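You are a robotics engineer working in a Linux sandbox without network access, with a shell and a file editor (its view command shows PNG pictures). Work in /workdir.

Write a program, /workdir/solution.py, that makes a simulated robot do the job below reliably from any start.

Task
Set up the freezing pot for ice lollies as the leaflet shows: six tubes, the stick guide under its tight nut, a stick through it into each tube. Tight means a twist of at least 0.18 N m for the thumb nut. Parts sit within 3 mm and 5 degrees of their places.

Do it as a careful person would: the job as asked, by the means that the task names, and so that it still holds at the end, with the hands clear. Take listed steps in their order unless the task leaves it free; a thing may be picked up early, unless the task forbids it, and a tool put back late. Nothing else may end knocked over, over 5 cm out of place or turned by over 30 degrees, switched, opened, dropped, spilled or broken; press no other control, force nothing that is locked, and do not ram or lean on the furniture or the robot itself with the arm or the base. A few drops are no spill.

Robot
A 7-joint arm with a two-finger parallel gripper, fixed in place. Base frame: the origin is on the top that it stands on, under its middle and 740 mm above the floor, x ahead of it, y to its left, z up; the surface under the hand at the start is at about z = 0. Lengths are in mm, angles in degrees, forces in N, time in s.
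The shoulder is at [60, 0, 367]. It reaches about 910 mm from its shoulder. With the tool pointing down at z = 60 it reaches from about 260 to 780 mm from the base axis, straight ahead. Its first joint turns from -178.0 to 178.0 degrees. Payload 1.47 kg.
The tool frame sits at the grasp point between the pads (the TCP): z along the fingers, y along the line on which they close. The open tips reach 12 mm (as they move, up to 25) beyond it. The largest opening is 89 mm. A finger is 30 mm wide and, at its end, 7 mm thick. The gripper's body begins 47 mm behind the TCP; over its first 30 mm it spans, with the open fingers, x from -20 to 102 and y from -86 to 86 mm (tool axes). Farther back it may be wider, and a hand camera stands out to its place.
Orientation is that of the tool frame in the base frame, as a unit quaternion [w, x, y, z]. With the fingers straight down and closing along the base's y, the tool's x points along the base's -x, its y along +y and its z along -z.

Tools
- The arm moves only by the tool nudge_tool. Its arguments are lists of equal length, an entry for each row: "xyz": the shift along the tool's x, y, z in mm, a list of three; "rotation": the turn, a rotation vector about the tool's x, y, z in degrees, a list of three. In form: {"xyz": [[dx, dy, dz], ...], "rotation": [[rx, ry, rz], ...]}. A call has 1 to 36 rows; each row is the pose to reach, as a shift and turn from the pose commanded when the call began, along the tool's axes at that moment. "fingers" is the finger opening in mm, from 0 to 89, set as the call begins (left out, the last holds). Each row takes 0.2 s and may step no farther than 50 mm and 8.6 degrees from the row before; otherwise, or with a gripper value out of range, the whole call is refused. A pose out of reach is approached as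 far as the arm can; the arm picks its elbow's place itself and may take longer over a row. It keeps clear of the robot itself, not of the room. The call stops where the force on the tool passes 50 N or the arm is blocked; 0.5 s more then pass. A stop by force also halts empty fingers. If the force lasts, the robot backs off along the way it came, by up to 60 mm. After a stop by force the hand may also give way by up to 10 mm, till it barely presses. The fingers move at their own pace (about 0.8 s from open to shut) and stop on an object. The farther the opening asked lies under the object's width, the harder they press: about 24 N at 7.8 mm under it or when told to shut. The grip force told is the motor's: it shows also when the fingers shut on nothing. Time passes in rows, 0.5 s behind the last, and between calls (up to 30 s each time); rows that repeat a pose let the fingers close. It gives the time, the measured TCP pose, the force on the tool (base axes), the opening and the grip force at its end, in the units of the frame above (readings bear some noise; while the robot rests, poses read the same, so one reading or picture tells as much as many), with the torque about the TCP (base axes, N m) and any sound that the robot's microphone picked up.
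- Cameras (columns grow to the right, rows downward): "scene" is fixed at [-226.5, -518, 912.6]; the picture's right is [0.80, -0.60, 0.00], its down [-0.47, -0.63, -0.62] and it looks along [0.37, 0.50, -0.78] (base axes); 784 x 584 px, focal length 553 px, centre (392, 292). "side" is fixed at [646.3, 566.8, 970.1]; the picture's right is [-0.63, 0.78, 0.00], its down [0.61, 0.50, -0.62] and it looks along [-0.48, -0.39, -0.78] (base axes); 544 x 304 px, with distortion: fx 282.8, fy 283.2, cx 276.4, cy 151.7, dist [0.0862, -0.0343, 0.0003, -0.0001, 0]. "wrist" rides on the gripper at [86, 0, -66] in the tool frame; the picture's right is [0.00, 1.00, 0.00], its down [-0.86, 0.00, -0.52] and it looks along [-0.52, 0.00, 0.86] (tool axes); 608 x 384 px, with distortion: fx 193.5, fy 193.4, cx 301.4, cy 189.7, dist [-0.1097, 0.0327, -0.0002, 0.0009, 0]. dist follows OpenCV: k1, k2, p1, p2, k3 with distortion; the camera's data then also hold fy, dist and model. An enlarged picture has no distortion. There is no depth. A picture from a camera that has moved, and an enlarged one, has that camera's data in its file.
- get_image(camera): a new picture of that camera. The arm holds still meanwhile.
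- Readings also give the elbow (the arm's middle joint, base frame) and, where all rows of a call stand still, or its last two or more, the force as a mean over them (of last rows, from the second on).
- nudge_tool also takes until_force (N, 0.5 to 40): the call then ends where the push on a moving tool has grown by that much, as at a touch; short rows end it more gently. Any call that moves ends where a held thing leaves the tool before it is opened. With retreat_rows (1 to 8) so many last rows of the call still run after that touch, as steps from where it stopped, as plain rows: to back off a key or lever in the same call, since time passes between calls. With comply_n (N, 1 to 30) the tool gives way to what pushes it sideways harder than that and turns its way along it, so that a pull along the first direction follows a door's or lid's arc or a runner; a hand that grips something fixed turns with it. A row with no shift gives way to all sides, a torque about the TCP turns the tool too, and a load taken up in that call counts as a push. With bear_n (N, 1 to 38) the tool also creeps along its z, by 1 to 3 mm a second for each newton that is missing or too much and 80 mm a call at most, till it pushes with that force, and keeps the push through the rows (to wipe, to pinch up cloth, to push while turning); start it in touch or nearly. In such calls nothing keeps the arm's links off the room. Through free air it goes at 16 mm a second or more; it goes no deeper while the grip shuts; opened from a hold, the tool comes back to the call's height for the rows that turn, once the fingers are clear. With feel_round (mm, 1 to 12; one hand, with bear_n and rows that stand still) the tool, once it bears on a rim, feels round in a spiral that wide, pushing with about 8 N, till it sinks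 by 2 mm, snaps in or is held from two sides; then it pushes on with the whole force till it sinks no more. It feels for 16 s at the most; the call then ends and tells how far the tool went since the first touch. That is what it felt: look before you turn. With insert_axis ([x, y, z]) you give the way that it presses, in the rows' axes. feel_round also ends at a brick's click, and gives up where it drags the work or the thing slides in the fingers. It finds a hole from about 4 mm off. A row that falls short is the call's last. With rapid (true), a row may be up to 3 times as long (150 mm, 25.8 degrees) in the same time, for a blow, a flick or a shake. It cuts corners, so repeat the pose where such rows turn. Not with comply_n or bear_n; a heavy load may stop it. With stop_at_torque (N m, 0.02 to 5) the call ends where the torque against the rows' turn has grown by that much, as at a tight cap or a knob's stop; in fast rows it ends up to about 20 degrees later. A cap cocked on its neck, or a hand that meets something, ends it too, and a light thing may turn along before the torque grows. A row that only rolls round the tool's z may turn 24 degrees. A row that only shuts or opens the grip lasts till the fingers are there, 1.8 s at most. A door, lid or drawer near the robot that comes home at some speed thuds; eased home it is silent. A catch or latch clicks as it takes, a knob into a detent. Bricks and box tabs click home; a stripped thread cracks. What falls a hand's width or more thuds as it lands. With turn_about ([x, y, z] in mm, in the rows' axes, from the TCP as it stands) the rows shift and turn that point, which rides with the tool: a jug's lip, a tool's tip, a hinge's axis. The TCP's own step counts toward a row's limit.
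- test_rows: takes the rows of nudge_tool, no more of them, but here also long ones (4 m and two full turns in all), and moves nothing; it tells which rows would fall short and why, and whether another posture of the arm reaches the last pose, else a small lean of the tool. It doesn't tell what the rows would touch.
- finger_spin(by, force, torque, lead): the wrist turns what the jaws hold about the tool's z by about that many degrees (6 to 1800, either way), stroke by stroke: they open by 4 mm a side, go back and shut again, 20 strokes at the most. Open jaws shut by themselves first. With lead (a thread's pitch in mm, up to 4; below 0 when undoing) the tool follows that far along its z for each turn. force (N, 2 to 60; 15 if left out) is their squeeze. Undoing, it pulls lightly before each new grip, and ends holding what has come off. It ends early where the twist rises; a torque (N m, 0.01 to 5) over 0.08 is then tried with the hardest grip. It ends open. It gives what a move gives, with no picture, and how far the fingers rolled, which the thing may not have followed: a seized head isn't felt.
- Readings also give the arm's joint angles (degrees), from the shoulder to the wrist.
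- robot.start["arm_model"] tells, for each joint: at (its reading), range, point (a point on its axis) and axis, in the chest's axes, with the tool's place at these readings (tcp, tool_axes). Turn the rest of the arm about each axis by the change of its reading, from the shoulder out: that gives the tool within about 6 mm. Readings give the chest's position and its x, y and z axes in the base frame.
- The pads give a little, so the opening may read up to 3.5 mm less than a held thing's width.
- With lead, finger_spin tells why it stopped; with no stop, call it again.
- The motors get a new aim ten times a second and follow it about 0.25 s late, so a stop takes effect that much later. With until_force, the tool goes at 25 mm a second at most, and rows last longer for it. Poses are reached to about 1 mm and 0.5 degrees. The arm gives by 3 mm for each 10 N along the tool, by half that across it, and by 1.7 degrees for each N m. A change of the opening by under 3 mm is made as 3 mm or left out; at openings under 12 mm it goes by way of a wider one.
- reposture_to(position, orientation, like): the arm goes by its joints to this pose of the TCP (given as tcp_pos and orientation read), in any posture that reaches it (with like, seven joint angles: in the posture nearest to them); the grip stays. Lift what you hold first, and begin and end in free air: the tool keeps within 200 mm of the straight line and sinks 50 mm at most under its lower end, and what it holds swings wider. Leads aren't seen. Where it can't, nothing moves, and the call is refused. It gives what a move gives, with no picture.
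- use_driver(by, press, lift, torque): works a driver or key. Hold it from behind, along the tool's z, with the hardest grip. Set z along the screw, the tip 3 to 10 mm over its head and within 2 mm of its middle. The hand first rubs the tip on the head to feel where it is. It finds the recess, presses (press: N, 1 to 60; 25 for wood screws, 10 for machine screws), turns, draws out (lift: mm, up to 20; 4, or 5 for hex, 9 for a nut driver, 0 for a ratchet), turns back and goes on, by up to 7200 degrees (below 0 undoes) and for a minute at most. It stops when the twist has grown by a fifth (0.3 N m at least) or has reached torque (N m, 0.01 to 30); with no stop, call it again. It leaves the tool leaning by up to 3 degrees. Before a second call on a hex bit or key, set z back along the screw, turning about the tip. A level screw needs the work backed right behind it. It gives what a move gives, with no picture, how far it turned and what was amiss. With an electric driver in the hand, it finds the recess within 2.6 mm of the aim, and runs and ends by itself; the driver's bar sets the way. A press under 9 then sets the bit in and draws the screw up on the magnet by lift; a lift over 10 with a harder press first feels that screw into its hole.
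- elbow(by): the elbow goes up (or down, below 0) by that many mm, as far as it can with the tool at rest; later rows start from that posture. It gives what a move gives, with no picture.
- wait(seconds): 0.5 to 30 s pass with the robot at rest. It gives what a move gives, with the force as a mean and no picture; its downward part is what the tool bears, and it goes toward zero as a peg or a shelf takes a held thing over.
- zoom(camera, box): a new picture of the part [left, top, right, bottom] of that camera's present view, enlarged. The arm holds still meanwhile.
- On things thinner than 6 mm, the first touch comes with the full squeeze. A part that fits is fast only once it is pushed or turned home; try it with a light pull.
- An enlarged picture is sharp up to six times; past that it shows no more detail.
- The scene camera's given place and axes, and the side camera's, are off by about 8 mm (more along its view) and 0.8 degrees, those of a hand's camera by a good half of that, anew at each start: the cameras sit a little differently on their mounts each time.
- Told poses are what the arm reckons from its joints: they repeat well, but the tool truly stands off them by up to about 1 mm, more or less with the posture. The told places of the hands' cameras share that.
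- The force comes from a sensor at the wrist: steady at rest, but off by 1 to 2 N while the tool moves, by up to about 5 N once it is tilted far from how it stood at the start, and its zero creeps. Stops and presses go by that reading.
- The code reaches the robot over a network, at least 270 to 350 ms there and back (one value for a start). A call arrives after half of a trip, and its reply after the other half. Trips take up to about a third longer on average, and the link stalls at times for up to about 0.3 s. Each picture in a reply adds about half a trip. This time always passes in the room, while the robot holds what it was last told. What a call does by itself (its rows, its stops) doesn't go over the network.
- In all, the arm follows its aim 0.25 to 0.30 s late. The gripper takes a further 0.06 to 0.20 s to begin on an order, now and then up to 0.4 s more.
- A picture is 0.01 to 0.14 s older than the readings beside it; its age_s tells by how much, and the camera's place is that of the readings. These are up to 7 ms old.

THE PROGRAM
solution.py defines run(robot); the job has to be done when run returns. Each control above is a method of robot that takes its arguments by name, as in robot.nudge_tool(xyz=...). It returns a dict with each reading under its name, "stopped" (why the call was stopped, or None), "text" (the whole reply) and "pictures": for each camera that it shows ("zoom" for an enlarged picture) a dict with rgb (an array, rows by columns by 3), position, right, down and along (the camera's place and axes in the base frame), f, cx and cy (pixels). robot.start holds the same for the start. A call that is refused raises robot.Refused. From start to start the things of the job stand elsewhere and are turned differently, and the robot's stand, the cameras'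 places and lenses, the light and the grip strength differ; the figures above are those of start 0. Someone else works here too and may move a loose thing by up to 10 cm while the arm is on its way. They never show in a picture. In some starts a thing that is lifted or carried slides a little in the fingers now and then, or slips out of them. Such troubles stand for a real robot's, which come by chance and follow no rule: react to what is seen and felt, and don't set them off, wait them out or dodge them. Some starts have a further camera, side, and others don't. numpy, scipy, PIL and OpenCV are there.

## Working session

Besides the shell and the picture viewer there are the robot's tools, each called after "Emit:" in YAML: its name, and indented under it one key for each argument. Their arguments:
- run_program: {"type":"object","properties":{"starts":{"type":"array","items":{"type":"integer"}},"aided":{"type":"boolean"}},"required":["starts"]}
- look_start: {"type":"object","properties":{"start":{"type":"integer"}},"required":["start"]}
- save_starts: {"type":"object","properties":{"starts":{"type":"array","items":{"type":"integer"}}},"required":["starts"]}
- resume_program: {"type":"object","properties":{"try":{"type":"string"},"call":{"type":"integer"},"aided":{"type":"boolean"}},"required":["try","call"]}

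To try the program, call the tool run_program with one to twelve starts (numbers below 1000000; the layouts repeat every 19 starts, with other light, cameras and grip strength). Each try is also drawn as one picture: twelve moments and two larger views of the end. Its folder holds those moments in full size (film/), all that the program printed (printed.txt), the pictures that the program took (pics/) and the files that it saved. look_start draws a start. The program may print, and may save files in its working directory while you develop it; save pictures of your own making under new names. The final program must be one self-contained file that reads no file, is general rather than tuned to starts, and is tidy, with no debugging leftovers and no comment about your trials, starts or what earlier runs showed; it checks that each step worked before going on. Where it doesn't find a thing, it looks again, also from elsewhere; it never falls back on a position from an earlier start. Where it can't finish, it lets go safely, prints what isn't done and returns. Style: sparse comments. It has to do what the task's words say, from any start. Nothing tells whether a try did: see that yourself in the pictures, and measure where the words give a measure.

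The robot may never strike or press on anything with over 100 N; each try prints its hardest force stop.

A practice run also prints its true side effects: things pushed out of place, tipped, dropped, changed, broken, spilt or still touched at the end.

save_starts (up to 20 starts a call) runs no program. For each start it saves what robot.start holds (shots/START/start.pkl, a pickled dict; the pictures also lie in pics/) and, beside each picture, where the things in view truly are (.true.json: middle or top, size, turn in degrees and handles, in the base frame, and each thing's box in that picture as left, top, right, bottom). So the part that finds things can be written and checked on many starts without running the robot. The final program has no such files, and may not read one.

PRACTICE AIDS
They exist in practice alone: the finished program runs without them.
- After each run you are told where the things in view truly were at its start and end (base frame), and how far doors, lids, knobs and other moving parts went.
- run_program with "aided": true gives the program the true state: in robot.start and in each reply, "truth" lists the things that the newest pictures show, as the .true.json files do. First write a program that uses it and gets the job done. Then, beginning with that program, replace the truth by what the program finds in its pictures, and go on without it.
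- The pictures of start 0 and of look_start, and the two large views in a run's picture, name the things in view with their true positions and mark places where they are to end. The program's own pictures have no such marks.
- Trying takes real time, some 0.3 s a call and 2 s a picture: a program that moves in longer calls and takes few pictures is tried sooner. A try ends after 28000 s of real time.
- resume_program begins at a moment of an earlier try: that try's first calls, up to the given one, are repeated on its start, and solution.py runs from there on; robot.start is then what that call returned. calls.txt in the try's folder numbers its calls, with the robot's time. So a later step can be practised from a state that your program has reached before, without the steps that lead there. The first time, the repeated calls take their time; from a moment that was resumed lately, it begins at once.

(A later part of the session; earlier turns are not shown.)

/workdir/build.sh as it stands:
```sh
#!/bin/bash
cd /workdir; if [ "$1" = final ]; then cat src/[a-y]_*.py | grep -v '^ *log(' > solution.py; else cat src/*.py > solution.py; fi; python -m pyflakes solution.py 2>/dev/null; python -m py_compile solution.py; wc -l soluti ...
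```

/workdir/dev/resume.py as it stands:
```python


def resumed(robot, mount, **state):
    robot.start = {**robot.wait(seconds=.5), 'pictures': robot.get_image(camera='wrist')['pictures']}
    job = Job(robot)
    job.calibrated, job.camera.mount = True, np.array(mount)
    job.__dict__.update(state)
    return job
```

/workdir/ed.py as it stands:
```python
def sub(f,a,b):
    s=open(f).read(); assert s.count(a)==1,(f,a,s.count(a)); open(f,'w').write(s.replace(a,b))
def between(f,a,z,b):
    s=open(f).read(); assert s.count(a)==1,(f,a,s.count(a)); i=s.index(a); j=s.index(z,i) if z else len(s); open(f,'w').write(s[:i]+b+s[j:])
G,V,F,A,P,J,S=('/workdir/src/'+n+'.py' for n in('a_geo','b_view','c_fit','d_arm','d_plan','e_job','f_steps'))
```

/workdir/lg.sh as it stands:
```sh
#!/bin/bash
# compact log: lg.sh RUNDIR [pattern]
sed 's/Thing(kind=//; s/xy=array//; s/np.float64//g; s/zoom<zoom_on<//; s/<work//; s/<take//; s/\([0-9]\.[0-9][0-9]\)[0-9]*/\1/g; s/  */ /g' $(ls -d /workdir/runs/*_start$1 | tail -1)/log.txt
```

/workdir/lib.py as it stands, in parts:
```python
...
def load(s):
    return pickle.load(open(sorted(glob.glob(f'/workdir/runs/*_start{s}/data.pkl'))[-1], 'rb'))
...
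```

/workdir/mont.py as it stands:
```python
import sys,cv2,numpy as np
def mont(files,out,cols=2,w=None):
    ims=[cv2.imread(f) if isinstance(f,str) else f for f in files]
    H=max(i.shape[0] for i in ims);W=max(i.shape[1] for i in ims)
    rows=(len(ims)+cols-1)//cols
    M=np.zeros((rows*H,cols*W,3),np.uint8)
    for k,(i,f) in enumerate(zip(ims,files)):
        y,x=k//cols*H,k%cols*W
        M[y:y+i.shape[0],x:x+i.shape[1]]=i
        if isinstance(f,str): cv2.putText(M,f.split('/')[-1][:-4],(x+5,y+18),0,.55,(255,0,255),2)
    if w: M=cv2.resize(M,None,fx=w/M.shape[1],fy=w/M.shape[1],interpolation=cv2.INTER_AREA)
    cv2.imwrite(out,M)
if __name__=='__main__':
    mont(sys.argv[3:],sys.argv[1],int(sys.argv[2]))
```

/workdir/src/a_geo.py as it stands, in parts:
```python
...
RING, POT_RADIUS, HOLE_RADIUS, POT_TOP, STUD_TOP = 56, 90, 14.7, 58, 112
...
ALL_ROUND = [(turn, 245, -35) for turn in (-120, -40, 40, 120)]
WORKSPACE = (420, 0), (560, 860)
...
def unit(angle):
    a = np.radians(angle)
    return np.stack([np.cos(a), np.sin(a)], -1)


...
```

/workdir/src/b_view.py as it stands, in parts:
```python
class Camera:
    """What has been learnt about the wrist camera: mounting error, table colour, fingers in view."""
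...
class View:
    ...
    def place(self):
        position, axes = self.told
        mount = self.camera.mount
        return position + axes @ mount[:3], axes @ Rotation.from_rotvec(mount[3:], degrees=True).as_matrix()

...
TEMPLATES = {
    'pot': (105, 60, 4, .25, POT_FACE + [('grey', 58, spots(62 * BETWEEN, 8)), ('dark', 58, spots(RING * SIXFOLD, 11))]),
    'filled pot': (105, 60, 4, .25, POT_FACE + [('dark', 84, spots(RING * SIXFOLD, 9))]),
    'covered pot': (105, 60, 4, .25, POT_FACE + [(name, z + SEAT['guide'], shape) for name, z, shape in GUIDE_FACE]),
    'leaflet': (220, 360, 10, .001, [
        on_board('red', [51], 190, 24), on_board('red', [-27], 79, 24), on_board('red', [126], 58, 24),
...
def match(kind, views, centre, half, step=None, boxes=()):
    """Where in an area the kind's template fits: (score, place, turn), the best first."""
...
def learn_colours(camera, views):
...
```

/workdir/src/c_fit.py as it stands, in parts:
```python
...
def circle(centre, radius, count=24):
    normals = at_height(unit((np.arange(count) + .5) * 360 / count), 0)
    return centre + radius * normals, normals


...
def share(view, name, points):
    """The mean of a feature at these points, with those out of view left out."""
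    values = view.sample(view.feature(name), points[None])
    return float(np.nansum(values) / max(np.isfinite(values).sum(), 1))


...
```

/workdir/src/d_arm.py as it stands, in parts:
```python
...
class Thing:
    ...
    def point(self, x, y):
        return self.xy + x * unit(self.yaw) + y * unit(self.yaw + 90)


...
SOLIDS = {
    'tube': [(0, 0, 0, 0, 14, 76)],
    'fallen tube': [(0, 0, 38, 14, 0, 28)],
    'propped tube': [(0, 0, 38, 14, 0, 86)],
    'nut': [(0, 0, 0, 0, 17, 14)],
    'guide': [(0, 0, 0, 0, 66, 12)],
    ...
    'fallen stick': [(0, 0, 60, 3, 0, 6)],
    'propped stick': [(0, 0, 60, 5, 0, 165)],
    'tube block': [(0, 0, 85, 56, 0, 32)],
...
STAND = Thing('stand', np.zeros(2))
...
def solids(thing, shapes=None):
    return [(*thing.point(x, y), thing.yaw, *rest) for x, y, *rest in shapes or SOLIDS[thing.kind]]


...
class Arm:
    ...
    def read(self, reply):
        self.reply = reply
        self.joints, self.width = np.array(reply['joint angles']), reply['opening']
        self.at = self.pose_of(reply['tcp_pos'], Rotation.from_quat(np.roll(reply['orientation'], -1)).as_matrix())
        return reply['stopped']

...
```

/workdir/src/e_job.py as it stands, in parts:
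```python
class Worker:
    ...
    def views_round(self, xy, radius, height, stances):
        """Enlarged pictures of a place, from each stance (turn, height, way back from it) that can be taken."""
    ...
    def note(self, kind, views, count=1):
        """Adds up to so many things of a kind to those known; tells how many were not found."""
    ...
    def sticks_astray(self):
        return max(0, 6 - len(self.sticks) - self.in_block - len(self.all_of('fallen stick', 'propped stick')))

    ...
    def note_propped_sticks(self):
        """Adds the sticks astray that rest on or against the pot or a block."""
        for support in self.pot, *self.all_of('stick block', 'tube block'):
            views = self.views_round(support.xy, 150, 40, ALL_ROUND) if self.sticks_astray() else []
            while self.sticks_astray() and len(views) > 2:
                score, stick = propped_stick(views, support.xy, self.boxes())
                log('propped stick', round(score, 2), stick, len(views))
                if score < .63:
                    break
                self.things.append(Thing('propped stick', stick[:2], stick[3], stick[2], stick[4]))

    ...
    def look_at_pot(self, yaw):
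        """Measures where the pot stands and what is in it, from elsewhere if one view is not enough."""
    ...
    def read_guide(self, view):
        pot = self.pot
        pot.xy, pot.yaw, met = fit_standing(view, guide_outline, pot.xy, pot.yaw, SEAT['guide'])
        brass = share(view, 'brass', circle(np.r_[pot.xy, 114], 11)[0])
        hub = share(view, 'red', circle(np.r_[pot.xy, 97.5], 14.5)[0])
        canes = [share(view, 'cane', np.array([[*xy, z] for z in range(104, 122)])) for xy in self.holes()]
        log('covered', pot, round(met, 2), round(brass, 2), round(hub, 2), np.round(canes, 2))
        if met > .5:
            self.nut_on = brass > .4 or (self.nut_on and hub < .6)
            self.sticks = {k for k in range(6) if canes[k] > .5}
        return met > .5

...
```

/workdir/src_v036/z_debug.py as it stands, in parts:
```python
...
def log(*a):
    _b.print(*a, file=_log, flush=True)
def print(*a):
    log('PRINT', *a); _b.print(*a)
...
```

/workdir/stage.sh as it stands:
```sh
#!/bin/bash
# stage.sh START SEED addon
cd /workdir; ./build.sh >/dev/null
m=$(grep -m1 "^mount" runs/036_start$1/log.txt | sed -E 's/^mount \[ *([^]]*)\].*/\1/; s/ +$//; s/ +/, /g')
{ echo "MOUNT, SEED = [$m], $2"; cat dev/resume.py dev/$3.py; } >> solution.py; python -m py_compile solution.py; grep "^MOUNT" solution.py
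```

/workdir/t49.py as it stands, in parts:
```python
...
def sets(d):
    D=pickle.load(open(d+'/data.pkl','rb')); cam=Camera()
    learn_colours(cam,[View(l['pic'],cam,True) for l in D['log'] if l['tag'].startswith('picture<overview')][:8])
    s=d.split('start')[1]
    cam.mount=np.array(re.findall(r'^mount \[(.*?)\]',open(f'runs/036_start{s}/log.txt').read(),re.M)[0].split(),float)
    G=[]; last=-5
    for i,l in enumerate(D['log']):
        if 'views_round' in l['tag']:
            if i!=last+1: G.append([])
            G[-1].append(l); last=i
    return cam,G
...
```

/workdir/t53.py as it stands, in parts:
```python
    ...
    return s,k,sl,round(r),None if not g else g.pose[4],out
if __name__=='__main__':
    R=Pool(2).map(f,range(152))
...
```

View /workdir/runs/041_start172/film.png

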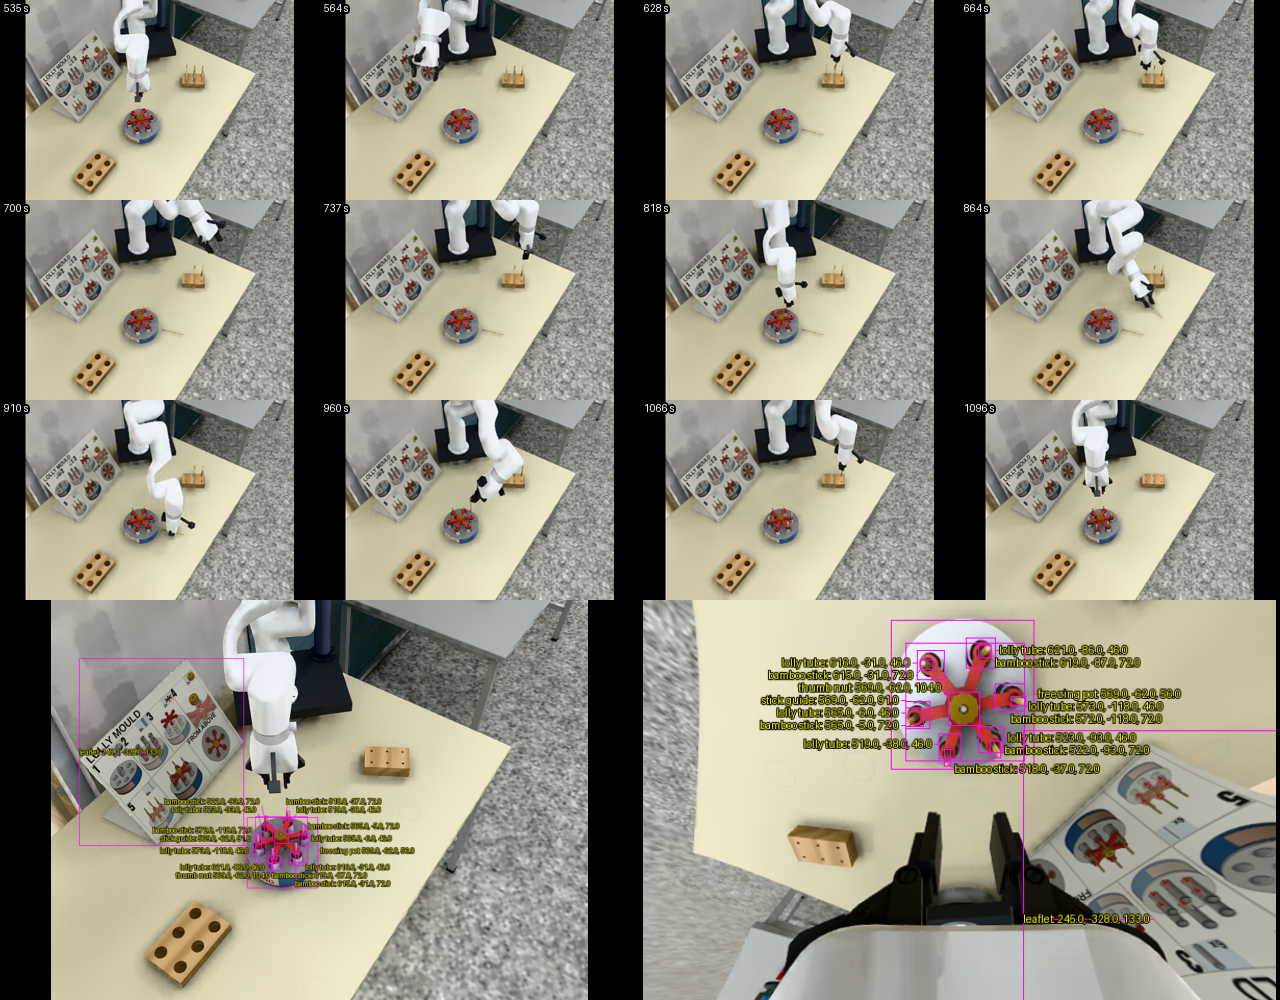

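```bash
cd /workdir && cat lib.py | head -40; python - <<'E'
import pickle, cv2, numpy as np
d=pickle.load(open('runs/041_start172/data.pkl','rb'))['log']
ims=[]
for i in (43,48,45,52):
    im=d[i]['pic']['rgb']; ims.append(cv2.resize(im,(int(im.shape[1]*480/im.shape[0]),480)))
w=max(i.shape[1] for i in ims)
ims=[np.pad(i,((0,0),(0,w-i.shape[1]),(0,0))) for i in ims]
cv2.imwrite('pics/a.png',np.vstack([np.hstack(ims[:2]),np.hstack(ims[2:])])[...,::-1])
E
```

```text
import glob,pickle,json,time,sys
exec(''.join(open(f).read() for f in sorted(glob.glob('/workdir/src/[a-y]_*.py'))))
from mont import mont
np.set_printoptions(suppress=True,precision=2,linewidth=200)
def load(s):
    return pickle.load(open(sorted(glob.glob(f'/workdir/runs/*_start{s}/data.pkl'))[-1], 'rb'))
NAMES={'pot':'freezing pot','leaflet':'leaflet','tube':'lolly tube','fallen tube':'lolly tube','guide':'stick guide','nut':'thumb nut','tube block':'tube block','stick block':'stick block'}
def truth(D,kind):
    return [t for t in D['truth'] if t['name']==NAMES[kind] and (t['tilt']>45)==kind.startswith('fallen')]
def session(s):
    """data, camera with the learnt colours and logged mount"""
    import re
    f=sorted(glob.glob(f'/workdir/runs/*_start{s}/data.pkl'))[-1]
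    D=pickle.load(open(f,'rb')); cam=Camera()
    learn_colours(cam,[View(l['pic'],cam,True) for l in D['log'] if l['tag'].startswith('picture<overview')][:8])
    try: cam.mount=np.array(re.findall(r'^mount \[(.*?)\]',open(f.replace('data.pkl','log.txt')).read(),re.M)[0].split(),float)
    except Exception: cam.mount=pickle.load(open('/workdir/cal2.pkl','rb'))[s]
    return D,cam
def tr(l,name): return [t for t in l['truth'] or [] if t['name']==name]
```

View /workdir/pics/a.png

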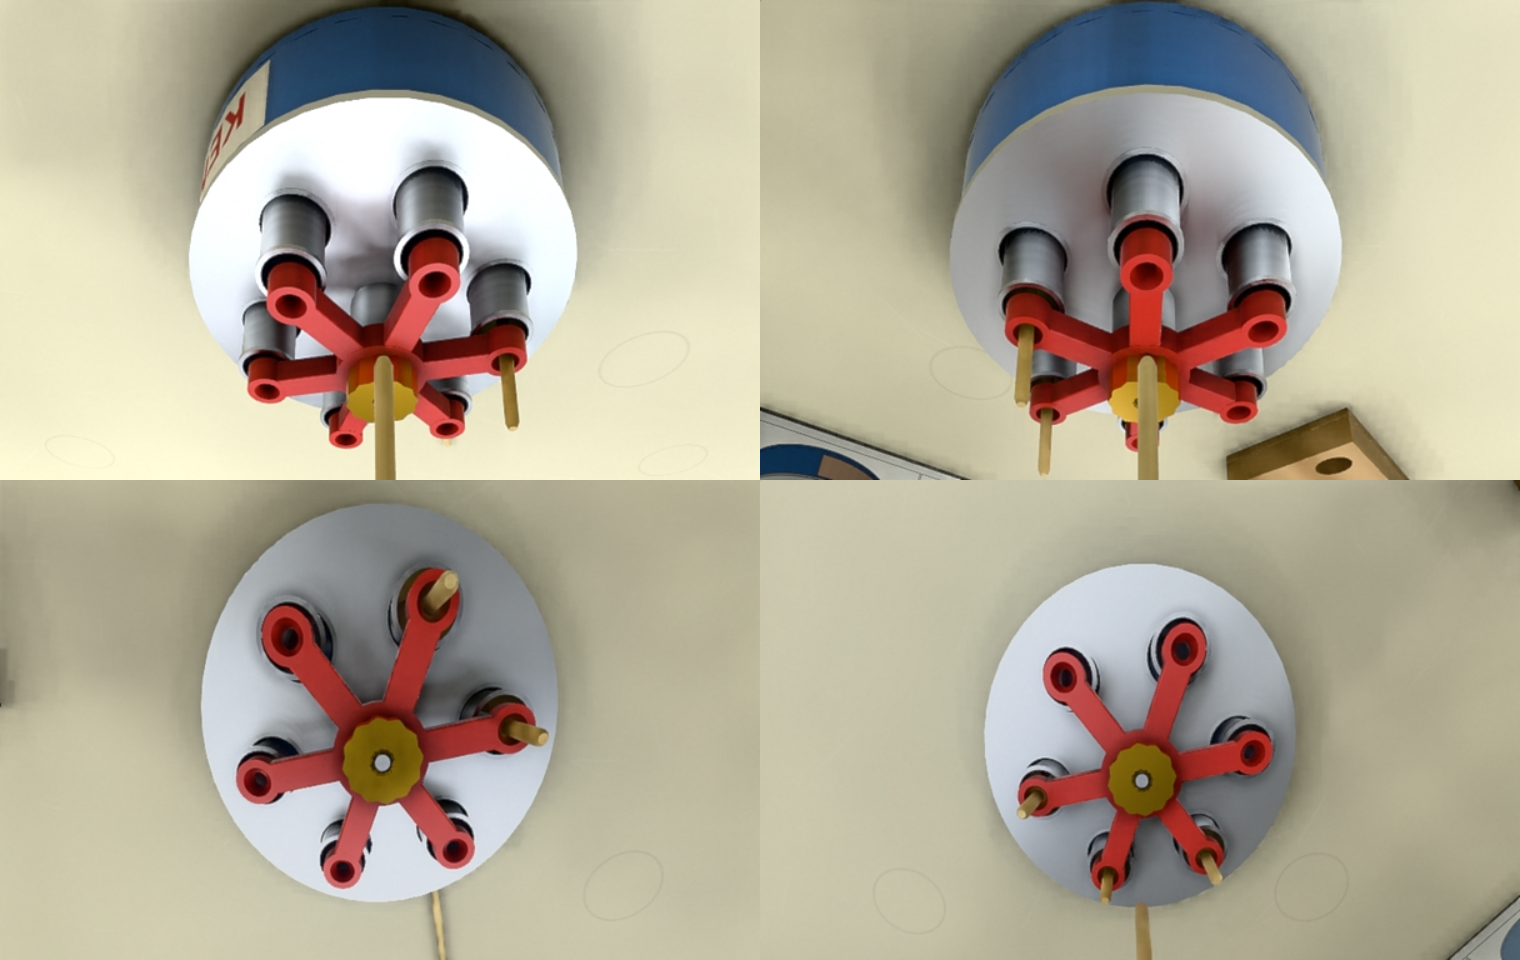

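```bash
cd /workdir && cat > t54.py <<'E'
from lib import *
import re,os
from multiprocessing import Pool
def one(f):
    txt=open(f.replace('data.pkl','log.txt')).read()
    D=pickle.load(open(f,'rb')); cam=Camera()
    ov=[View(l['pic'],cam,True) for l in D['log'] if l['tag'].startswith('picture<overview')][:8]
    if len(ov)<8: return []
    learn_colours(cam,ov)
    m=re.findall(r'^mount \[(.*?)\]',txt,re.M)
    if not m:
        s=f.split('_start')[1].split('/')[0]
        m=re.findall(r'^mount \[(.*?)\]',open(f'runs/036_start{s}/log.txt').read(),re.M)
    cam.mount=np.array(m[0].split(),float)
    out=[]
    for n,xy,yaw,rest in re.findall(r"pic(\d+) zoom<zoom_on<look_at_pot[^\n]*\ncovered Thing\(kind='pot', xy=array\(\[(.*?)\]\), yaw=(?:np.float64\()?([-0-9.e]+)[^\n]*?\) ([0-9.]+ [0-9.]+ [0-9.]+ \[.*?\])\n",txt):
        l=D['log'][int(n)]; v=View(l['pic'],cam); xy=np.array(xy.split(','),float); yaw=float(yaw)
        holes=xy+RING*unit(yaw+np.arange(6)*60); eye=v.place()[0]
        for k,h in enumerate(holes):
            pts=np.array([[*h,z] for z in range(104,122)])
            slant=np.degrees(np.arctan2(np.linalg.norm(eye[:2]-h),eye[2]-110))
            out.append((f[5:-9],int(n),k,slant,l['w'],*[share(v,name,pts) for name in ('cane','shaft','bamboo','table')],share(v,'red',circle(np.r_[h,97],3.0)[0]),share(v,'cane',np.array([[*h,z] for z in range(94,101)]))))
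    return out
if __name__=='__main__':
    fs=[f for f in sorted(glob.glob('runs/0[34][0-9]_start*/data.pkl')) if f[5:8] in ('031','032','033','034','035','036','041')]
    with Pool(4) as p: R=sum(p.map(one,fs),[])
    pickle.dump(R,open('/tmp/r54.pkl','wb')); print(len(R))
E
nproc; OMP_NUM_THREADS=1 python t54.py; python - <<'E'
import pickle,numpy as np
R=pickle.load(open('/tmp/r54.pkl','rb'))
A=np.array([r[3:] for r in R])
np.set_printoptions(precision=2,suppress=True,linewidth=200)
print('slant pct',np.percentile(A[:,0],[0,50,90,99,100]))
steep=A[:,0]<38
for nm,sel in (('pos',steep&(A[:,2]>.5)),('neg',steep&(A[:,2]<=.5))):
    print(nm,sel.sum()); print(np.percentile(A[sel,2:],[0,.5,2,50,98,99.5,100],axis=0))
for r in R:
    if r[3]>=38 and r[5]>.2: print(r[:3],np.round(r[3:],2))
E
```

```text
2
2316
slant pct [ 2.   18.41 25.38 31.2  60.38]
pos 843
[[0.72 0.01 0.   0.   0.   0.  ]
 [0.93 0.09 0.   0.   0.   0.02]
 [0.97 0.36 0.   0.   0.   0.06]
 [1.   1.   0.76 0.   0.05 0.78]
 [1.   1.   1.   0.   0.5  1.  ]
 [1.   1.   1.   0.02 0.72 1.  ]
 [1.   1.   1.   0.09 0.79 1.  ]]
neg 1452
[[0.   0.   0.   0.   0.   0.  ]
 [0.   0.   0.   0.   0.   0.  ]
 [0.   0.   0.   0.   0.   0.  ]
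 [0.   0.   0.04 0.   0.44 0.  ]
 [0.   0.   0.46 0.   0.94 0.  ]
 [0.02 0.02 0.48 0.07 0.98 0.  ]
 [0.21 0.1  0.49 0.2  1.   0.07]]
('036_start175', 127, 0) [57.3   5.6   0.91  0.    0.12  0.88  0.26  0.  ]
('036_start175', 127, 3) [52.79  5.6   1.    1.    0.97  0.    0.07  0.6 ]
('036_start175', 127, 4) [58.9   5.6   1.    1.    1.    0.    0.11  0.4 ]
('036_start175', 127, 5) [60.38  5.6   1.    1.    1.    0.    0.11  0.42]
('036_start185', 52, 2) [38.6   6.    0.58  0.    0.37  0.43  0.08  0.  ]
('036_start185', 52, 3) [42.27  6.    1.    0.63  0.79  0.    0.01  1.  ]
('036_start185', 52, 4) [39.24  6.    0.62  0.    0.3   0.51  0.17  0.  ]
('041_start172', 43, 0) [55.61  5.6   0.89  0.    0.14  0.86  0.08  0.  ]
('041_start172', 43, 1) [59.59  5.6   0.92  0.    0.09  0.92  0.22  0.  ]
('041_start172', 43, 2) [58.96  5.6   0.92  0.12  0.34  0.77  0.28  0.  ]
('041_start172', 43, 3) [53.66  5.6   1.    1.    1.    0.    0.18  0.16]
('041_start172', 48, 0) [57.79  5.6   0.89  0.    0.16  0.76  0.35  0.  ]
('041_start172', 48, 3) [50.6   5.6   1.    1.    0.83  0.    0.02  0.64]
('041_start172', 48, 4) [57.51  5.6   1.    1.    1.    0.    0.19  0.43]
('041_start172', 48, 5) [59.94  5.6   1.    1.    1.    0.    0.25  1.  ]
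```

```bash
cd /workdir && python - <<'E'
from ed import *
sub(J,"""        canes = [share(view, 'cane', np.array([[*xy, z] for z in range(104, 122)])) for xy in self.holes()]
""","""        shafts = [np.array([[*xy, z] for z in range(104, 122)]) for xy in self.holes()]
        canes = [share(view, 'cane', shaft) - share(view, 'table', shaft) for shaft in shafts]
""")
sub(J,"""            self.sticks = {k for k in range(6) if canes[k] > .5}
""","""            if not (self.hold and self.hold.tilt):  # seen aslant, what is held may cover an eye
                self.sticks = {k for k in range(6) if canes[k] > .5}
""")
E
./stage.sh 181 1 stickrec
```

```text
MOUNT, SEED = [1.71, -1.1, 0.97, 0.41, -0.29, -0.15], 1
```

Emit:
resume_program:
  try: "036_start181"
  call: 286

```text
start 181: the program ran to its end; ended at 1052 s after 253 calls; force stops 0; side effects: none; picture: runs/042_start181/film.png
truly, at the start (base frame, mm): freezing pot middle [520.0, 47.0, 56.0], turned 31.0 degrees; lolly tube middle [625.0, 230.0, 38.0], turned 24.0 degrees; lolly tube middle [593.0, 326.0, 38.0], turned 152.0 degrees; lolly tube middle [704.0, 158.0, 38.0], turned 62.0 degrees; lolly tube middle [660.0, 436.0, 38.0], turned -55.0 degrees; lolly tube middle [373.0, 283.0, 38.0], turned 42.0 degrees; lolly tube middle [769.0, 121.0, 38.0], turned -72.0 degrees; stick guide middle [265.0, -9.0, 6.0], turned -148.0 degrees; bamboo stick middle [258.0, -212.0, 68.0], turned -109.0 degrees; bamboo stick middle [244.0, -254.0, 68.0], turned -109.0 degrees; bamboo stick middle [301.0, -227.0, 68.0], turned -109.0 degrees; bamboo stick middle [286.0, -268.0, 68.0], turned -109.0 degrees; bamboo stick middle [343.0, -242.0, 68.0], turned -109.0 degrees; bamboo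 stick middle [329.0, -283.0, 68.0], turned -109.0 degrees; thumb nut middle [394.0, 155.0, 7.0], turned 39.0 degrees; stick block middle [293.0, -248.0, 19.0], turned -109.0 degrees
truly, at the end (base frame, mm): freezing pot middle [520.0, 46.0, 56.0], turned 31.0 degrees; lolly tube middle [473.0, 18.0, 46.0], turned 10.0 degrees; lolly tube middle [570.0, 19.0, 46.0], turned 129.0 degrees; lolly tube middle [472.0, 74.0, 46.0], turned 57.0 degrees; lolly tube middle [569.0, 76.0, 46.0], turned -59.0 degrees; lolly tube middle [519.0, 102.0, 46.0], turned 48.0 degrees; lolly tube middle [522.0, -10.0, 46.0], turned -55.0 degrees; stick guide middle [520.0, 46.0, 91.0], turned -149.0 degrees; bamboo stick middle [521.0, -10.0, 72.0], turned 160.0 degrees; bamboo stick middle [569.0, 75.0, 72.0], turned -52.0 degrees; bamboo stick middle [471.0, 72.0, 72.0], turned -9.0 degrees; bamboo stick middle [569.0, 18.0, 72.0], turned -53.0 degrees; bamboo stick middle [471.0, 17.0, 72.0], turned -65.0 degrees; bamboo stick middle [519.0, 101.0, 72.0], turned -65.0 degrees; thumb nut middle [520.0, 46.0, 104.0], turned 16.0 degrees; leaflet middle [778.0, -96.0, 133.0], turned -139.0 degrees
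left 0
```

```bash
cd /workdir && ./lg.sh 181 | grep -vE '^#[0-9]+ ([0-9]+s|pic)' | cut -c1-170 | awk '/RECOVER/{f=1} f' | grep -v '^False' | head -50; ./stage.sh 178 2 stickrec
```

```text
RECOVER
wall 'wall', ([ 575.36, -564.51]), yaw=(225.54), z=0.0, slope=0.0, doubtful=False)
covered 'pot', ([520.53, 45.76]), yaw=(-29.00), z=0.0, slope=0.0, doubtful=False) 0.78 1.0 0.0 [ 0. 0. 0. 0. 1. -0.07]
close 'fallen stick', ([602., 184.]), yaw=(53.61), z=0.0, slope=0.0, doubtful=False) -> [599.06 178.74] 52.6 1.0 0.88
close 'fallen stick', ([450.68, 327.82]), yaw=(40.0), z=0.0, slope=0.0, doubtful=False) -> [455.99 332.13] 40.5 1.0 1.0
REFUSED [ 36.04 -1.36 0.95 150.32 -25.99 11.99 -28.65]
covered 'pot', ([520.06, 46.81]), yaw=(-28.61), z=0.0, slope=0.0, doubtful=False) 0.83 0.99 0.1 [-0.03 0.11 -0.08 0. 1. 0. ]
insert stick 3 [470.9 73.63] 1.5 True
covered 'pot', ([520.43, 46.04]), yaw=(-29.01), z=0.0, slope=0.0, doubtful=False) 0.76 1.0 0.0 [-0.05 0. 0. 1. 1. -0.05]
close 'fallen stick', ([ 346., -356.]), yaw=(114.89), z=0.0, slope=0.0, doubtful=False) -> [ 342.96 -347.42] 115.9 0.88 0.84
close 'fallen stick', ([ 342.96, -347.42]), yaw=(115.92), z=0.0, slope=0.0, doubtful=np.False_) -> [ 342.84 -348.54] 117.4 0.86 0.85
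close 'fallen stick', ([427.7 , 308.54]), yaw=(220.0), z=0.0, slope=0.0, doubtful=False) -> [434.57 313.77] 40.1 1.0 1.0
covered 'pot', ([520.59, 45.44]), yaw=(-28.92), z=0.0, slope=0.0, doubtful=False) 0.77 0.95 0.05 [-0.03 0.08 -0.03 1. 1. 0. ]
insert stick 5 [521.64 -10.55] 1.6 True
covered 'pot', ([520.72, 45.74]), yaw=(-28.71), z=0.0, slope=0.0, doubtful=False) 0.75 1.0 0.0 [0. 0. 0. 1. 1. 1.]
close 'stick block', ([ 292., -248.]), yaw=(66.31), z=0.0, slope=0.0, doubtful=False) -> [ 293.23 -249.04] 70.8 0.95 0.98
close 'stick block', ([ 293.23, -249.04]), yaw=(70.81), z=0.0, slope=0.0, doubtful=np.False_) -> [ 293.56 -248.16] 71.1 0.93 0.97
covered 'pot', ([520.57, 45.93]), yaw=(-29.32), z=0.0, slope=0.0, doubtful=False) 0.82 1.0 0.0 [0. 0. 0. 1. 1. 1.]
insert stick 2 [519.91 101.93] -0.2 True
covered 'pot', ([520.94, 45.78]), yaw=(-29.13), z=0.0, slope=0.0, doubtful=False) 0.71 1.0 0.0 [0. 0. 1. 1. 1. 1.]
close 'stick block', ([ 293.56, -248.16]), yaw=(71.08), z=0.0, slope=0.0, doubtful=np.False_) -> [ 293.45 -247.87] 71.1 0.96 0.85
covered 'pot', ([520.28, 45.81]), yaw=(-29.45), z=0.0, slope=0.0, doubtful=False) 0.84 1.0 0.0 [0. 0. 1. 1. 1. 1.]
insert stick 0 [569.05 18.28] -0.2 True
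covered 'pot', ([520.67, 45.98]), yaw=(-29.01), z=0.0, slope=0.0, doubtful=False) 0.72 1.0 0.0 [1. 0. 1. 1. 1. 1.]
close 'stick block', ([ 293.45, -247.87]), yaw=(71.06), z=0.0, slope=0.0, doubtful=np.False_) -> [ 294.29 -248.46] 71.4 0.97 0.96
covered 'pot', ([520.56, 45.8 ]), yaw=(-29.37), z=0.0, slope=0.0, doubtful=False) 0.84 1.0 0.0 [1. 0. 1. 1. 1. 1.]
insert stick 1 [568.75 74.32] 0.0 True
covered 'pot', ([520.74, 46.04]), yaw=(-29.06), z=0.0, slope=0.0, doubtful=False) 0.75 1.0 0.0 [1. 1. 1. 1. 1. 1.]
PRINT left 0
MOUNT, SEED = [0.52, -1.03, -11.37, -0.54, -0.23, 0.08], 2
```

Emit:
resume_program:
  try: "036_start178"
  call: 348

```text
start 178: the program ran to its end; ended at 1121 s after 215 calls; force stops 0; side effects: none; picture: runs/043_start178/film.png
truly, at the start (base frame, mm): freezing pot middle [344.0, 175.0, 56.0], turned 89.0 degrees; lolly tube middle [209.0, 353.0, 38.0], turned -136.0 degrees; lolly tube middle [467.0, 704.0, 38.0], turned -161.0 degrees; lolly tube middle [325.0, 313.0, 38.0], turned 96.0 degrees; lolly tube middle [282.0, 388.0, 38.0], turned 99.0 degrees; lolly tube middle [177.0, 594.0, 38.0], turned 175.0 degrees; lolly tube middle [192.0, 154.0, 38.0], turned 24.0 degrees; stick guide middle [290.0, -53.0, 6.0], turned -92.0 degrees; bamboo stick middle [240.0, -192.0, 68.0], turned -96.0 degrees; bamboo stick middle [236.0, -236.0, 68.0], turned -96.0 degrees; bamboo stick middle [285.0, -197.0, 68.0], turned -96.0 degrees; bamboo stick middle [280.0, -240.0, 68.0], turned -96.0 degrees; bamboo stick middle [330.0, -201.0, 68.0], turned -96.0 degrees; bamboo stick middle [325.0, -245.0, 68.0], turned -96.0 degrees; thumb nut middle [117.0, 390.0, 7.0], turned -50.0 degrees; leaflet middle [575.0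, 273.0, 133.0], turned -90.0 degrees
truly, at the end (base frame, mm): freezing pot middle [344.0, 175.0, 56.0], turned 89.0 degrees; lolly tube middle [296.0, 204.0, 46.0], turned 167.0 degrees; lolly tube middle [345.0, 230.0, 46.0], turned 49.0 degrees; lolly tube middle [294.0, 148.0, 46.0], turned 77.0 degrees; lolly tube middle [394.0, 202.0, 46.0], turned 105.0 degrees; lolly tube middle [392.0, 146.0, 46.0], turned 111.0 degrees; lolly tube middle [342.0, 119.0, 46.0], turned 45.0 degrees; stick guide middle [344.0, 175.0, 91.0], turned -91.0 degrees; bamboo stick middle [295.0, 204.0, 72.0], turned -17.0 degrees; bamboo stick middle [393.0, 201.0, 72.0], turned -14.0 degrees; bamboo stick middle [343.0, 119.0, 72.0], turned -38.0 degrees; bamboo stick middle [392.0, 146.0, 72.0], turned -93.0 degrees; bamboo stick middle [295.0, 147.0, 72.0], turned -38.0 degrees; bamboo stick middle [345.0, 230.0, 72.0], turned -12.0 degrees; thumb nut middle [344.0, 175.0, 104.0], turned -108.0 degrees; leaflet middle [575.0, 273.0, 133.0], turned -90.0 degrees
left 0
```

```bash
cd /workdir && cat > rec.sh <<'E'
#!/bin/bash
/workdir/lg.sh $1 | awk '/RECOVER/{f=1} f' | grep -E "^(propped|PRINT|insert|searched|close 'f|REFUSED|Trace)" | sed -E "s/^close ([^,]*),.*->/\1/" | cut -c1-120
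E
chmod +x rec.sh; ./rec.sh 178; ./stage.sh 172 3 stickrec
```

```text
'fallen stick' [408.67 17.59] 6.6 1.0 1.0
'fallen stick' [ 521.03 -131.21] 164.4 1.0 0.99
insert stick 0 [392.86 145.37] 1.4 True
insert stick 2 [346.52 230.89] -0.3 True
insert stick 1 [393.81 201.74] -0.1 True
PRINT left 0
MOUNT, SEED = [-7.01, 7.05, -7.65, -0.12, -0.35, 0.38], 3
```

Emit:
resume_program:
  try: "036_start172"
  call: 267

```text
start 172: the program ran to its end; ended at 1224 s after 351 calls; force stops 0; side effects: none; picture: runs/044_start172/film.png
truly, at the start (base frame, mm): freezing pot middle [569.0, -61.0, 56.0], turned 34.0 degrees; lolly tube middle [462.0, -281.0, 38.0], turned -55.0 degrees; lolly tube middle [588.0, -251.0, 38.0], turned 42.0 degrees; lolly tube middle [670.0, -355.0, 38.0], turned 167.0 degrees; lolly tube middle [777.0, -46.0, 38.0], turned 4.0 degrees; lolly tube middle [527.0, -228.0, 38.0], turned 85.0 degrees; lolly tube middle [681.0, -162.0, 38.0], turned 156.0 degrees; stick guide middle [388.0, 27.0, 6.0], turned 130.0 degrees; bamboo stick middle [345.0, 321.0, 68.0], turned 166.0 degrees; bamboo stick middle [303.0, 332.0, 68.0], turned 166.0 degrees; bamboo stick middle [335.0, 277.0, 68.0], turned 166.0 degrees; bamboo stick middle [292.0, 288.0, 68.0], turned 166.0 degrees; bamboo stick middle [324.0, 234.0, 68.0], turned 166.0 degrees; bamboo stick middle [281.0, 244.0, 68.0], turned 166.0 degrees; thumb nut middle [451.0, -156.0, 7.0], turned -172.0 degrees; leaflet middle [245.0, -328.0, 133.0], turned 141.0 degrees
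truly, at the end (base frame, mm): freezing pot middle [569.0, -62.0, 56.0], turned 34.0 degrees; lolly tube middle [616.0, -31.0, 46.0], turned -32.0 degrees; lolly tube middle [565.0, -6.0, 46.0], turned 14.0 degrees; lolly tube middle [621.0, -86.0, 46.0], turned -170.0 degrees; lolly tube middle [573.0, -118.0, 46.0], turned 47.0 degrees; lolly tube middle [523.0, -93.0, 46.0], turned 98.0 degrees; lolly tube middle [519.0, -38.0, 46.0], turned 159.0 degrees; stick guide middle [569.0, -62.0, 91.0], turned 94.0 degrees; bamboo stick middle [565.0, -6.0, 72.0], turned 122.0 degrees; bamboo stick middle [616.0, -31.0, 72.0], turned 102.0 degrees; bamboo stick middle [522.0, -93.0, 72.0], turned 158.0 degrees; bamboo stick middle [572.0, -118.0, 72.0], turned 106.0 degrees; bamboo stick middle [620.0, -86.0, 72.0], turned -122.0 degrees; bamboo stick middle [518.0, -37.0, 72.0], turned 123.0 degrees; thumb nut middle [569.0, -62.0, 104.0], turned -74.0 degrees; stick block middle [314.0, 282.0, 19.0], turned 166.0 degrees
Trouble: there is no clear way
Trouble: no stick was found that the hand can get at
left 0
```

```bash
cd /workdir && ./rec.sh 172; ./lg.sh 172 | grep -B14 -A6 'no clear way' | cut -c1-220
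```

```text
propped stick 0.57 [ 557.69 -226.32 14.5 -65.43 0. ] 4
propped stick 0.72 [180.17 244.73 2.5 130.36 -2. ] 4
PRINT Trouble: there is no clear way
'fallen stick' [ 547.71 -206.45] 114.7 0.98 0.99
'fallen stick' [525.35 208.35] 23.8 1.0 1.0
insert stick 4 [521.58 -93.11] 1.5 True
insert stick 3 [518.21 -37.42] 0.0 True
insert stick 2 [564.92 -6.88] 0.2 True
insert stick 5 [ 571.41 -118.5 ] 0.0 True
insert stick 1 [615.1 -32.04] -0.1 True
PRINT Trouble: no stick was found that the hand can get at
'fallen stick' [182.85 242.6 ] 129.7 0.91 0.92
'fallen stick' [519.89 207.23] 23.7 1.0 0.99
insert stick 0 [618.49 -88.03] 1.1 True
PRINT left 0
#125 769s swing<travel<views_round<note_propped_sticks<survey [554.6,-29.9,245.1,112.8,-0.0,0.0] F[0.1,0.0,0.2] T-0.01 w88.8 [-4,10,0,118,0,51,-116] 
#126 pic37 views_round<note_propped_sticks<survey []
propped stick 0.57 [ 557.69 -226.32 14.5 -65.43 0. ] 4
#127 773s swing<travel<views_round<note_propped_sticks<survey [463.5,146.2,251.4,20.1,0.1,-0.2] F[0.0,0.0,0.3] T0.0 w88.8 [12,-2,8,132,0,49,0] 
#128 776s swing<travel<views_round<note_propped_sticks<survey [322.8,247.2,244.3,-72.0,0.0,0.2] F[-0.2,-0.1,0.3] T0.0 w88.8 [39,-14,4,146,1,48,114] 
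#129 pic38 views_round<note_propped_sticks<survey []
#130 779s swing<travel<views_round<note_propped_sticks<survey [346.9,286.3,245.1,8.3,-0.2,-0.1] F[0.2,0.0,0.2] T-0.01 w88.8 [45,-6,0,138,0,48,37] 
#131 pic39 views_round<note_propped_sticks<survey []
#132 782s swing<travel<views_round<note_propped_sticks<survey [313.2,316.3,244.6,88.1,-0.0,0.0] F[0.3,0.0,0.2] T0.0 w88.8 [50,-6,1,138,0,48,-37] 
#133 pic40 views_round<note_propped_sticks<survey []
#134 785s swing<travel<views_round<note_propped_sticks<survey [278.2,288.8,244.9,168.2,0.1,0.0] F[0.2,0.0,0.1] T0.0 w88.8 [53,-14,0,146,0,48,-115] 
#135 pic41 views_round<note_propped_sticks<survey []
propped stick 0.72 [180.17 244.73 2.5 130.36 -2. ] 4
#136 788s grip<hover<pick<raise_up [278.2,288.7,244.7,167.9,0.1,0.0] F[0.4,0.0,0.2] T0.0 w17.6 [53,-14,0,146,0,48,-115] 
PRINT Trouble: there is no clear way

#137 790s grip<back_off [278.2,288.7,244.6,167.9,0.1,0.0] F[0.4,0.1,0.1] T-0.01 w30.8 [53,-14,0,146,0,48,-115] 
#138 791s back_off [277.9,288.4,260.4,167.9,-0.0,0.0] F[0.1,0.1,0.2] T0.0 w30.8 [53,-16,0,145,0,51,-115] 
#139 793s grip<overview<survey [277.9,288.4,260.0,167.9,0.1,0.0] F[0.0,-0.1,0.1] T0.0 w88.8 [53,-16,0,145,0,51,-115] 
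#140 794s swing<travel<overview<survey [278.0,288.6,350.2,167.9,0.0,-0.1] F[-0.1,0.2,0.4] T0.0 w88.8 [52,-22,0,135,0,67,-115] 
#141 798s swing<travel<overview<survey [346.7,200.7,349.7,35.0,12.1,0.1] F[-0.1,-0.7,0.7] T0.0 w88.8 [36,-34,-1,147,0,55,0] 
```

View /workdir/runs/044_start172/film.png

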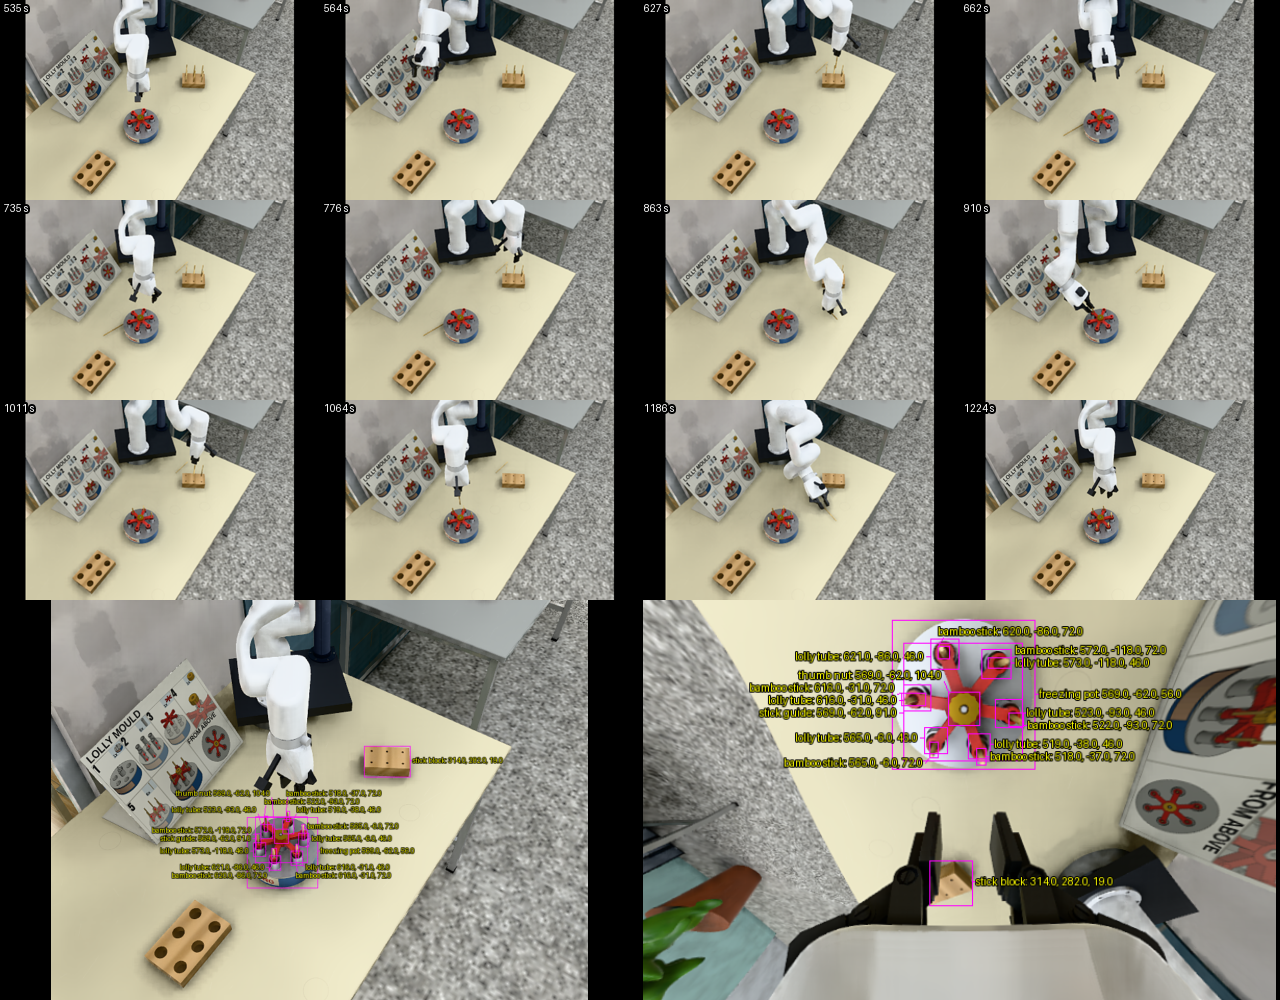

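```bash
cd /workdir && cat > t55.py <<'E'
from lib import *
D=load(172); L=D['log']; cam=Camera()
ov=[i for i,l in enumerate(L) if l['tag'].startswith('picture<overview')]
print(ov, [(i,l['tag'].split('<')[3]) for i,l in enumerate(L) if 'views_round' in l['tag']])
learn_colours(cam,[View(L[i]['pic'],cam,True) for i in ov[:8]]); cam.mount=np.array([-7.01, 7.05, -7.65, -0.12, -0.35, 0.38])
boxes=np.array(solids(STAND)+solids(Thing('pot',np.array([568.5,-62.5])))+solids(Thing('stick block',np.array([313,281.]),166)),float)
TEMPLATES['fallen stick']=(75,180,2,.25,TEMPLATES['fallen stick'][4])
for name,idx,w in [('ov1',ov[8:16],1),('ov12',ov[8:24],1),('ov3',ov[24:32],1),('pot',range(34,38),0),('block',range(38,42),0)]:
    vs=[View(L[i]['pic'],cam,bool(w)) for i in idx]; t=time.time()
    print(name,[(round(s,2),xy,round(y)) for s,xy,y in match('fallen stick',vs,*WORKSPACE,boxes=boxes)[:4]],round(time.time()-t))
E
python t55.py | sed 's/np.float64//g; s/array//g'
```

```text
[1, 2, 3, 4, 5, 6, 7, 8, 12, 13, 14, 15, 16, 17, 18, 19, 23, 24, 25, 26, 27, 28, 29, 30, 42, 43, 44, 45, 46, 47, 48, 49, 73, 74, 75, 76, 77, 78, 79, 80] [(21, 'note_sticks'), (22, 'note_sticks'), (32, 'note_sticks'), (33, 'note_sticks'), (34, 'note_propped_sticks'), (35, 'note_propped_sticks'), (36, 'note_propped_sticks'), (37, 'note_propped_sticks'), (38, 'note_propped_sticks'), (39, 'note_propped_sticks'), (40, 'note_propped_sticks'), (41, 'note_propped_sticks')]
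ov1 [((0.77), ([ 548., -208.]), 115), ((0.47), ([ 514., -140.]), 119), ((0.45), ([276., 304.]), 77), ((0.38), ([180., 244.]), 130)] 5
ov12 [((0.81), ([ 546., -204.]), 115), ((0.51), ([ 512., -136.]), 119), ((0.39), ([358., 290.]), 77), ((0.38), ([180., 244.]), 130)] 6
ov3 [((0.83), ([ 546., -204.]), 115), ((0.56), ([180., 244.]), 130), ((0.53), ([ 512., -136.]), 119), ((0.45), ([276., 304.]), 77)] 5
pot [((0.95), ([ 546., -208.]), 115), ((0.49), ([ 514., -140.]), 115), ((0.34), ([ 706., -254.]), 42), ((0.31), ([ 578., -276.]), 115)] 5
block [((0.97), ([182., 244.]), 130), ((0.38), ([134., 302.]), 130), ((0.34), ([230., 186.]), 130)] 5
```

```bash
cd /workdir && python - <<'E'
from ed import *
sub(J,"""            views = self.views_round(support.xy, 150, 40, ALL_ROUND) if self.sticks_astray() else []
""","""            views = self.views_round(support.xy, 150, 40, ALL_ROUND) if self.sticks_astray() else []
            self.note('fallen stick', views, self.sticks_astray() if views else 0)
""")
sub(J,'"""Adds the sticks astray that rest on or against the pot or a block."""','"""Adds the sticks astray that lie by, on or against the pot or a block."""')
sub(A,"'propped tube': [(0, 0, 38, 14, 0, 86)]","'propped tube': [(0, 0, 38, 14, 0, 16)]")
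sub(A,"'propped stick': [(0, 0, 60, 5, 0, 165)]","'propped stick': [(0, 0, 60, 5, 0, 6)]")
sub(A,"""    return [(*thing.point(x, y), thing.yaw, *rest) for x, y, *rest in shapes or SOLIDS[thing.kind]]
""","""    rise = abs(np.sin(np.radians(thing.slope)))
    return [(*thing.point(x, y), thing.yaw, half_x, half_y, radius, thing.z + half_x * rise + top)
            for x, y, half_x, half_y, radius, top in shapes or SOLIDS[thing.kind]]
""")
E
./build.sh; OMP_NUM_THREADS=1 python t53.py 2>&1 | tail -3; ./stage.sh 181 4 stickrec
```

```text
1702 solution.py
(8, np.int64(3), np.int64(0), 72, None, 'potr 342 rel heading -113 best room -7.3 at 0 out 140')
(15, np.int64(3), np.int64(0), 76, None, 'potr 279 rel heading -122 best room -6.0 at 0 out 111')
(16, np.int64(1), np.int64(0), 119, None, 'potr 428 rel heading -20 best room 14.7 at 3 out 14')
MOUNT, SEED = [1.71, -1.1, 0.97, 0.41, -0.29, -0.15], 4
```

Emit:
resume_program:
  try: "036_start181"
  call: 286

```text
start 181: the program ran to its end; ended at 1509 s after 476 calls; force stops 0; side effects: none; picture: runs/045_start181/film.png
truly, at the start (base frame, mm): freezing pot middle [520.0, 47.0, 56.0], turned 31.0 degrees; lolly tube middle [625.0, 230.0, 38.0], turned 24.0 degrees; lolly tube middle [593.0, 326.0, 38.0], turned 152.0 degrees; lolly tube middle [704.0, 158.0, 38.0], turned 62.0 degrees; lolly tube middle [660.0, 436.0, 38.0], turned -55.0 degrees; lolly tube middle [373.0, 283.0, 38.0], turned 42.0 degrees; lolly tube middle [769.0, 121.0, 38.0], turned -72.0 degrees; stick guide middle [265.0, -9.0, 6.0], turned -148.0 degrees; bamboo stick middle [258.0, -212.0, 68.0], turned -109.0 degrees; bamboo stick middle [244.0, -254.0, 68.0], turned -109.0 degrees; bamboo stick middle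 [301.0, -227.0, 68.0], turned -109.0 degrees; bamboo stick middle [286.0, -268.0, 68.0], turned -109.0 degrees; bamboo stick middle [343.0, -242.0, 68.0], turned -109.0 degrees; bamboo stick middle [329.0, -283.0, 68.0], turned -109.0 degrees; thumb nut middle [394.0, 155.0, 7.0], turned 39.0 degrees; stick block middle [293.0, -248.0, 19.0], turned -109.0 degrees
truly, at the end (base frame, mm): freezing pot middle [520.0, 47.0, 56.0], turned 30.0 degrees; lolly tube middle [472.0, 18.0, 46.0], turned 9.0 degrees; lolly tube middle [567.0, 19.0, 46.0], turned 121.0 degrees; lolly tube middle [472.0, 74.0, 46.0], turned 57.0 degrees; lolly tube middle [568.0, 76.0, 46.0], turned -60.0 degrees; lolly tube middle [519.0, 102.0, 46.0], turned 48.0 degrees; lolly tube middle [521.0, -9.0, 46.0], turned -49.0 degrees; stick guide middle [520.0, 47.0, 92.0], turned -150.0 degrees; bamboo stick middle [519.0, -9.0, 72.0], turned 101.0 degrees; bamboo stick middle [567.0, 74.0, 72.0], turned -53.0 degrees; bamboo stick middle [472.0, 18.0, 72.0], turned -54.0 degrees; bamboo stick middle [568.0, 18.0, 72.0], turned -54.0 degrees; bamboo stick middle [471.0, 75.0, 72.0], turned 111.0 degrees; bamboo stick middle [519.0, 102.0, 72.0], turned -53.0 degrees; thumb nut middle [520.0, 47.0, 104.0], turned 15.0 degrees; leaflet middle [778.0, -97.0, 133.0], turned -139.0 degrees
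Trouble: the propped stick is caught
Trouble: the propped stick is caught
Trouble: the propped stick is caught
left 0
```

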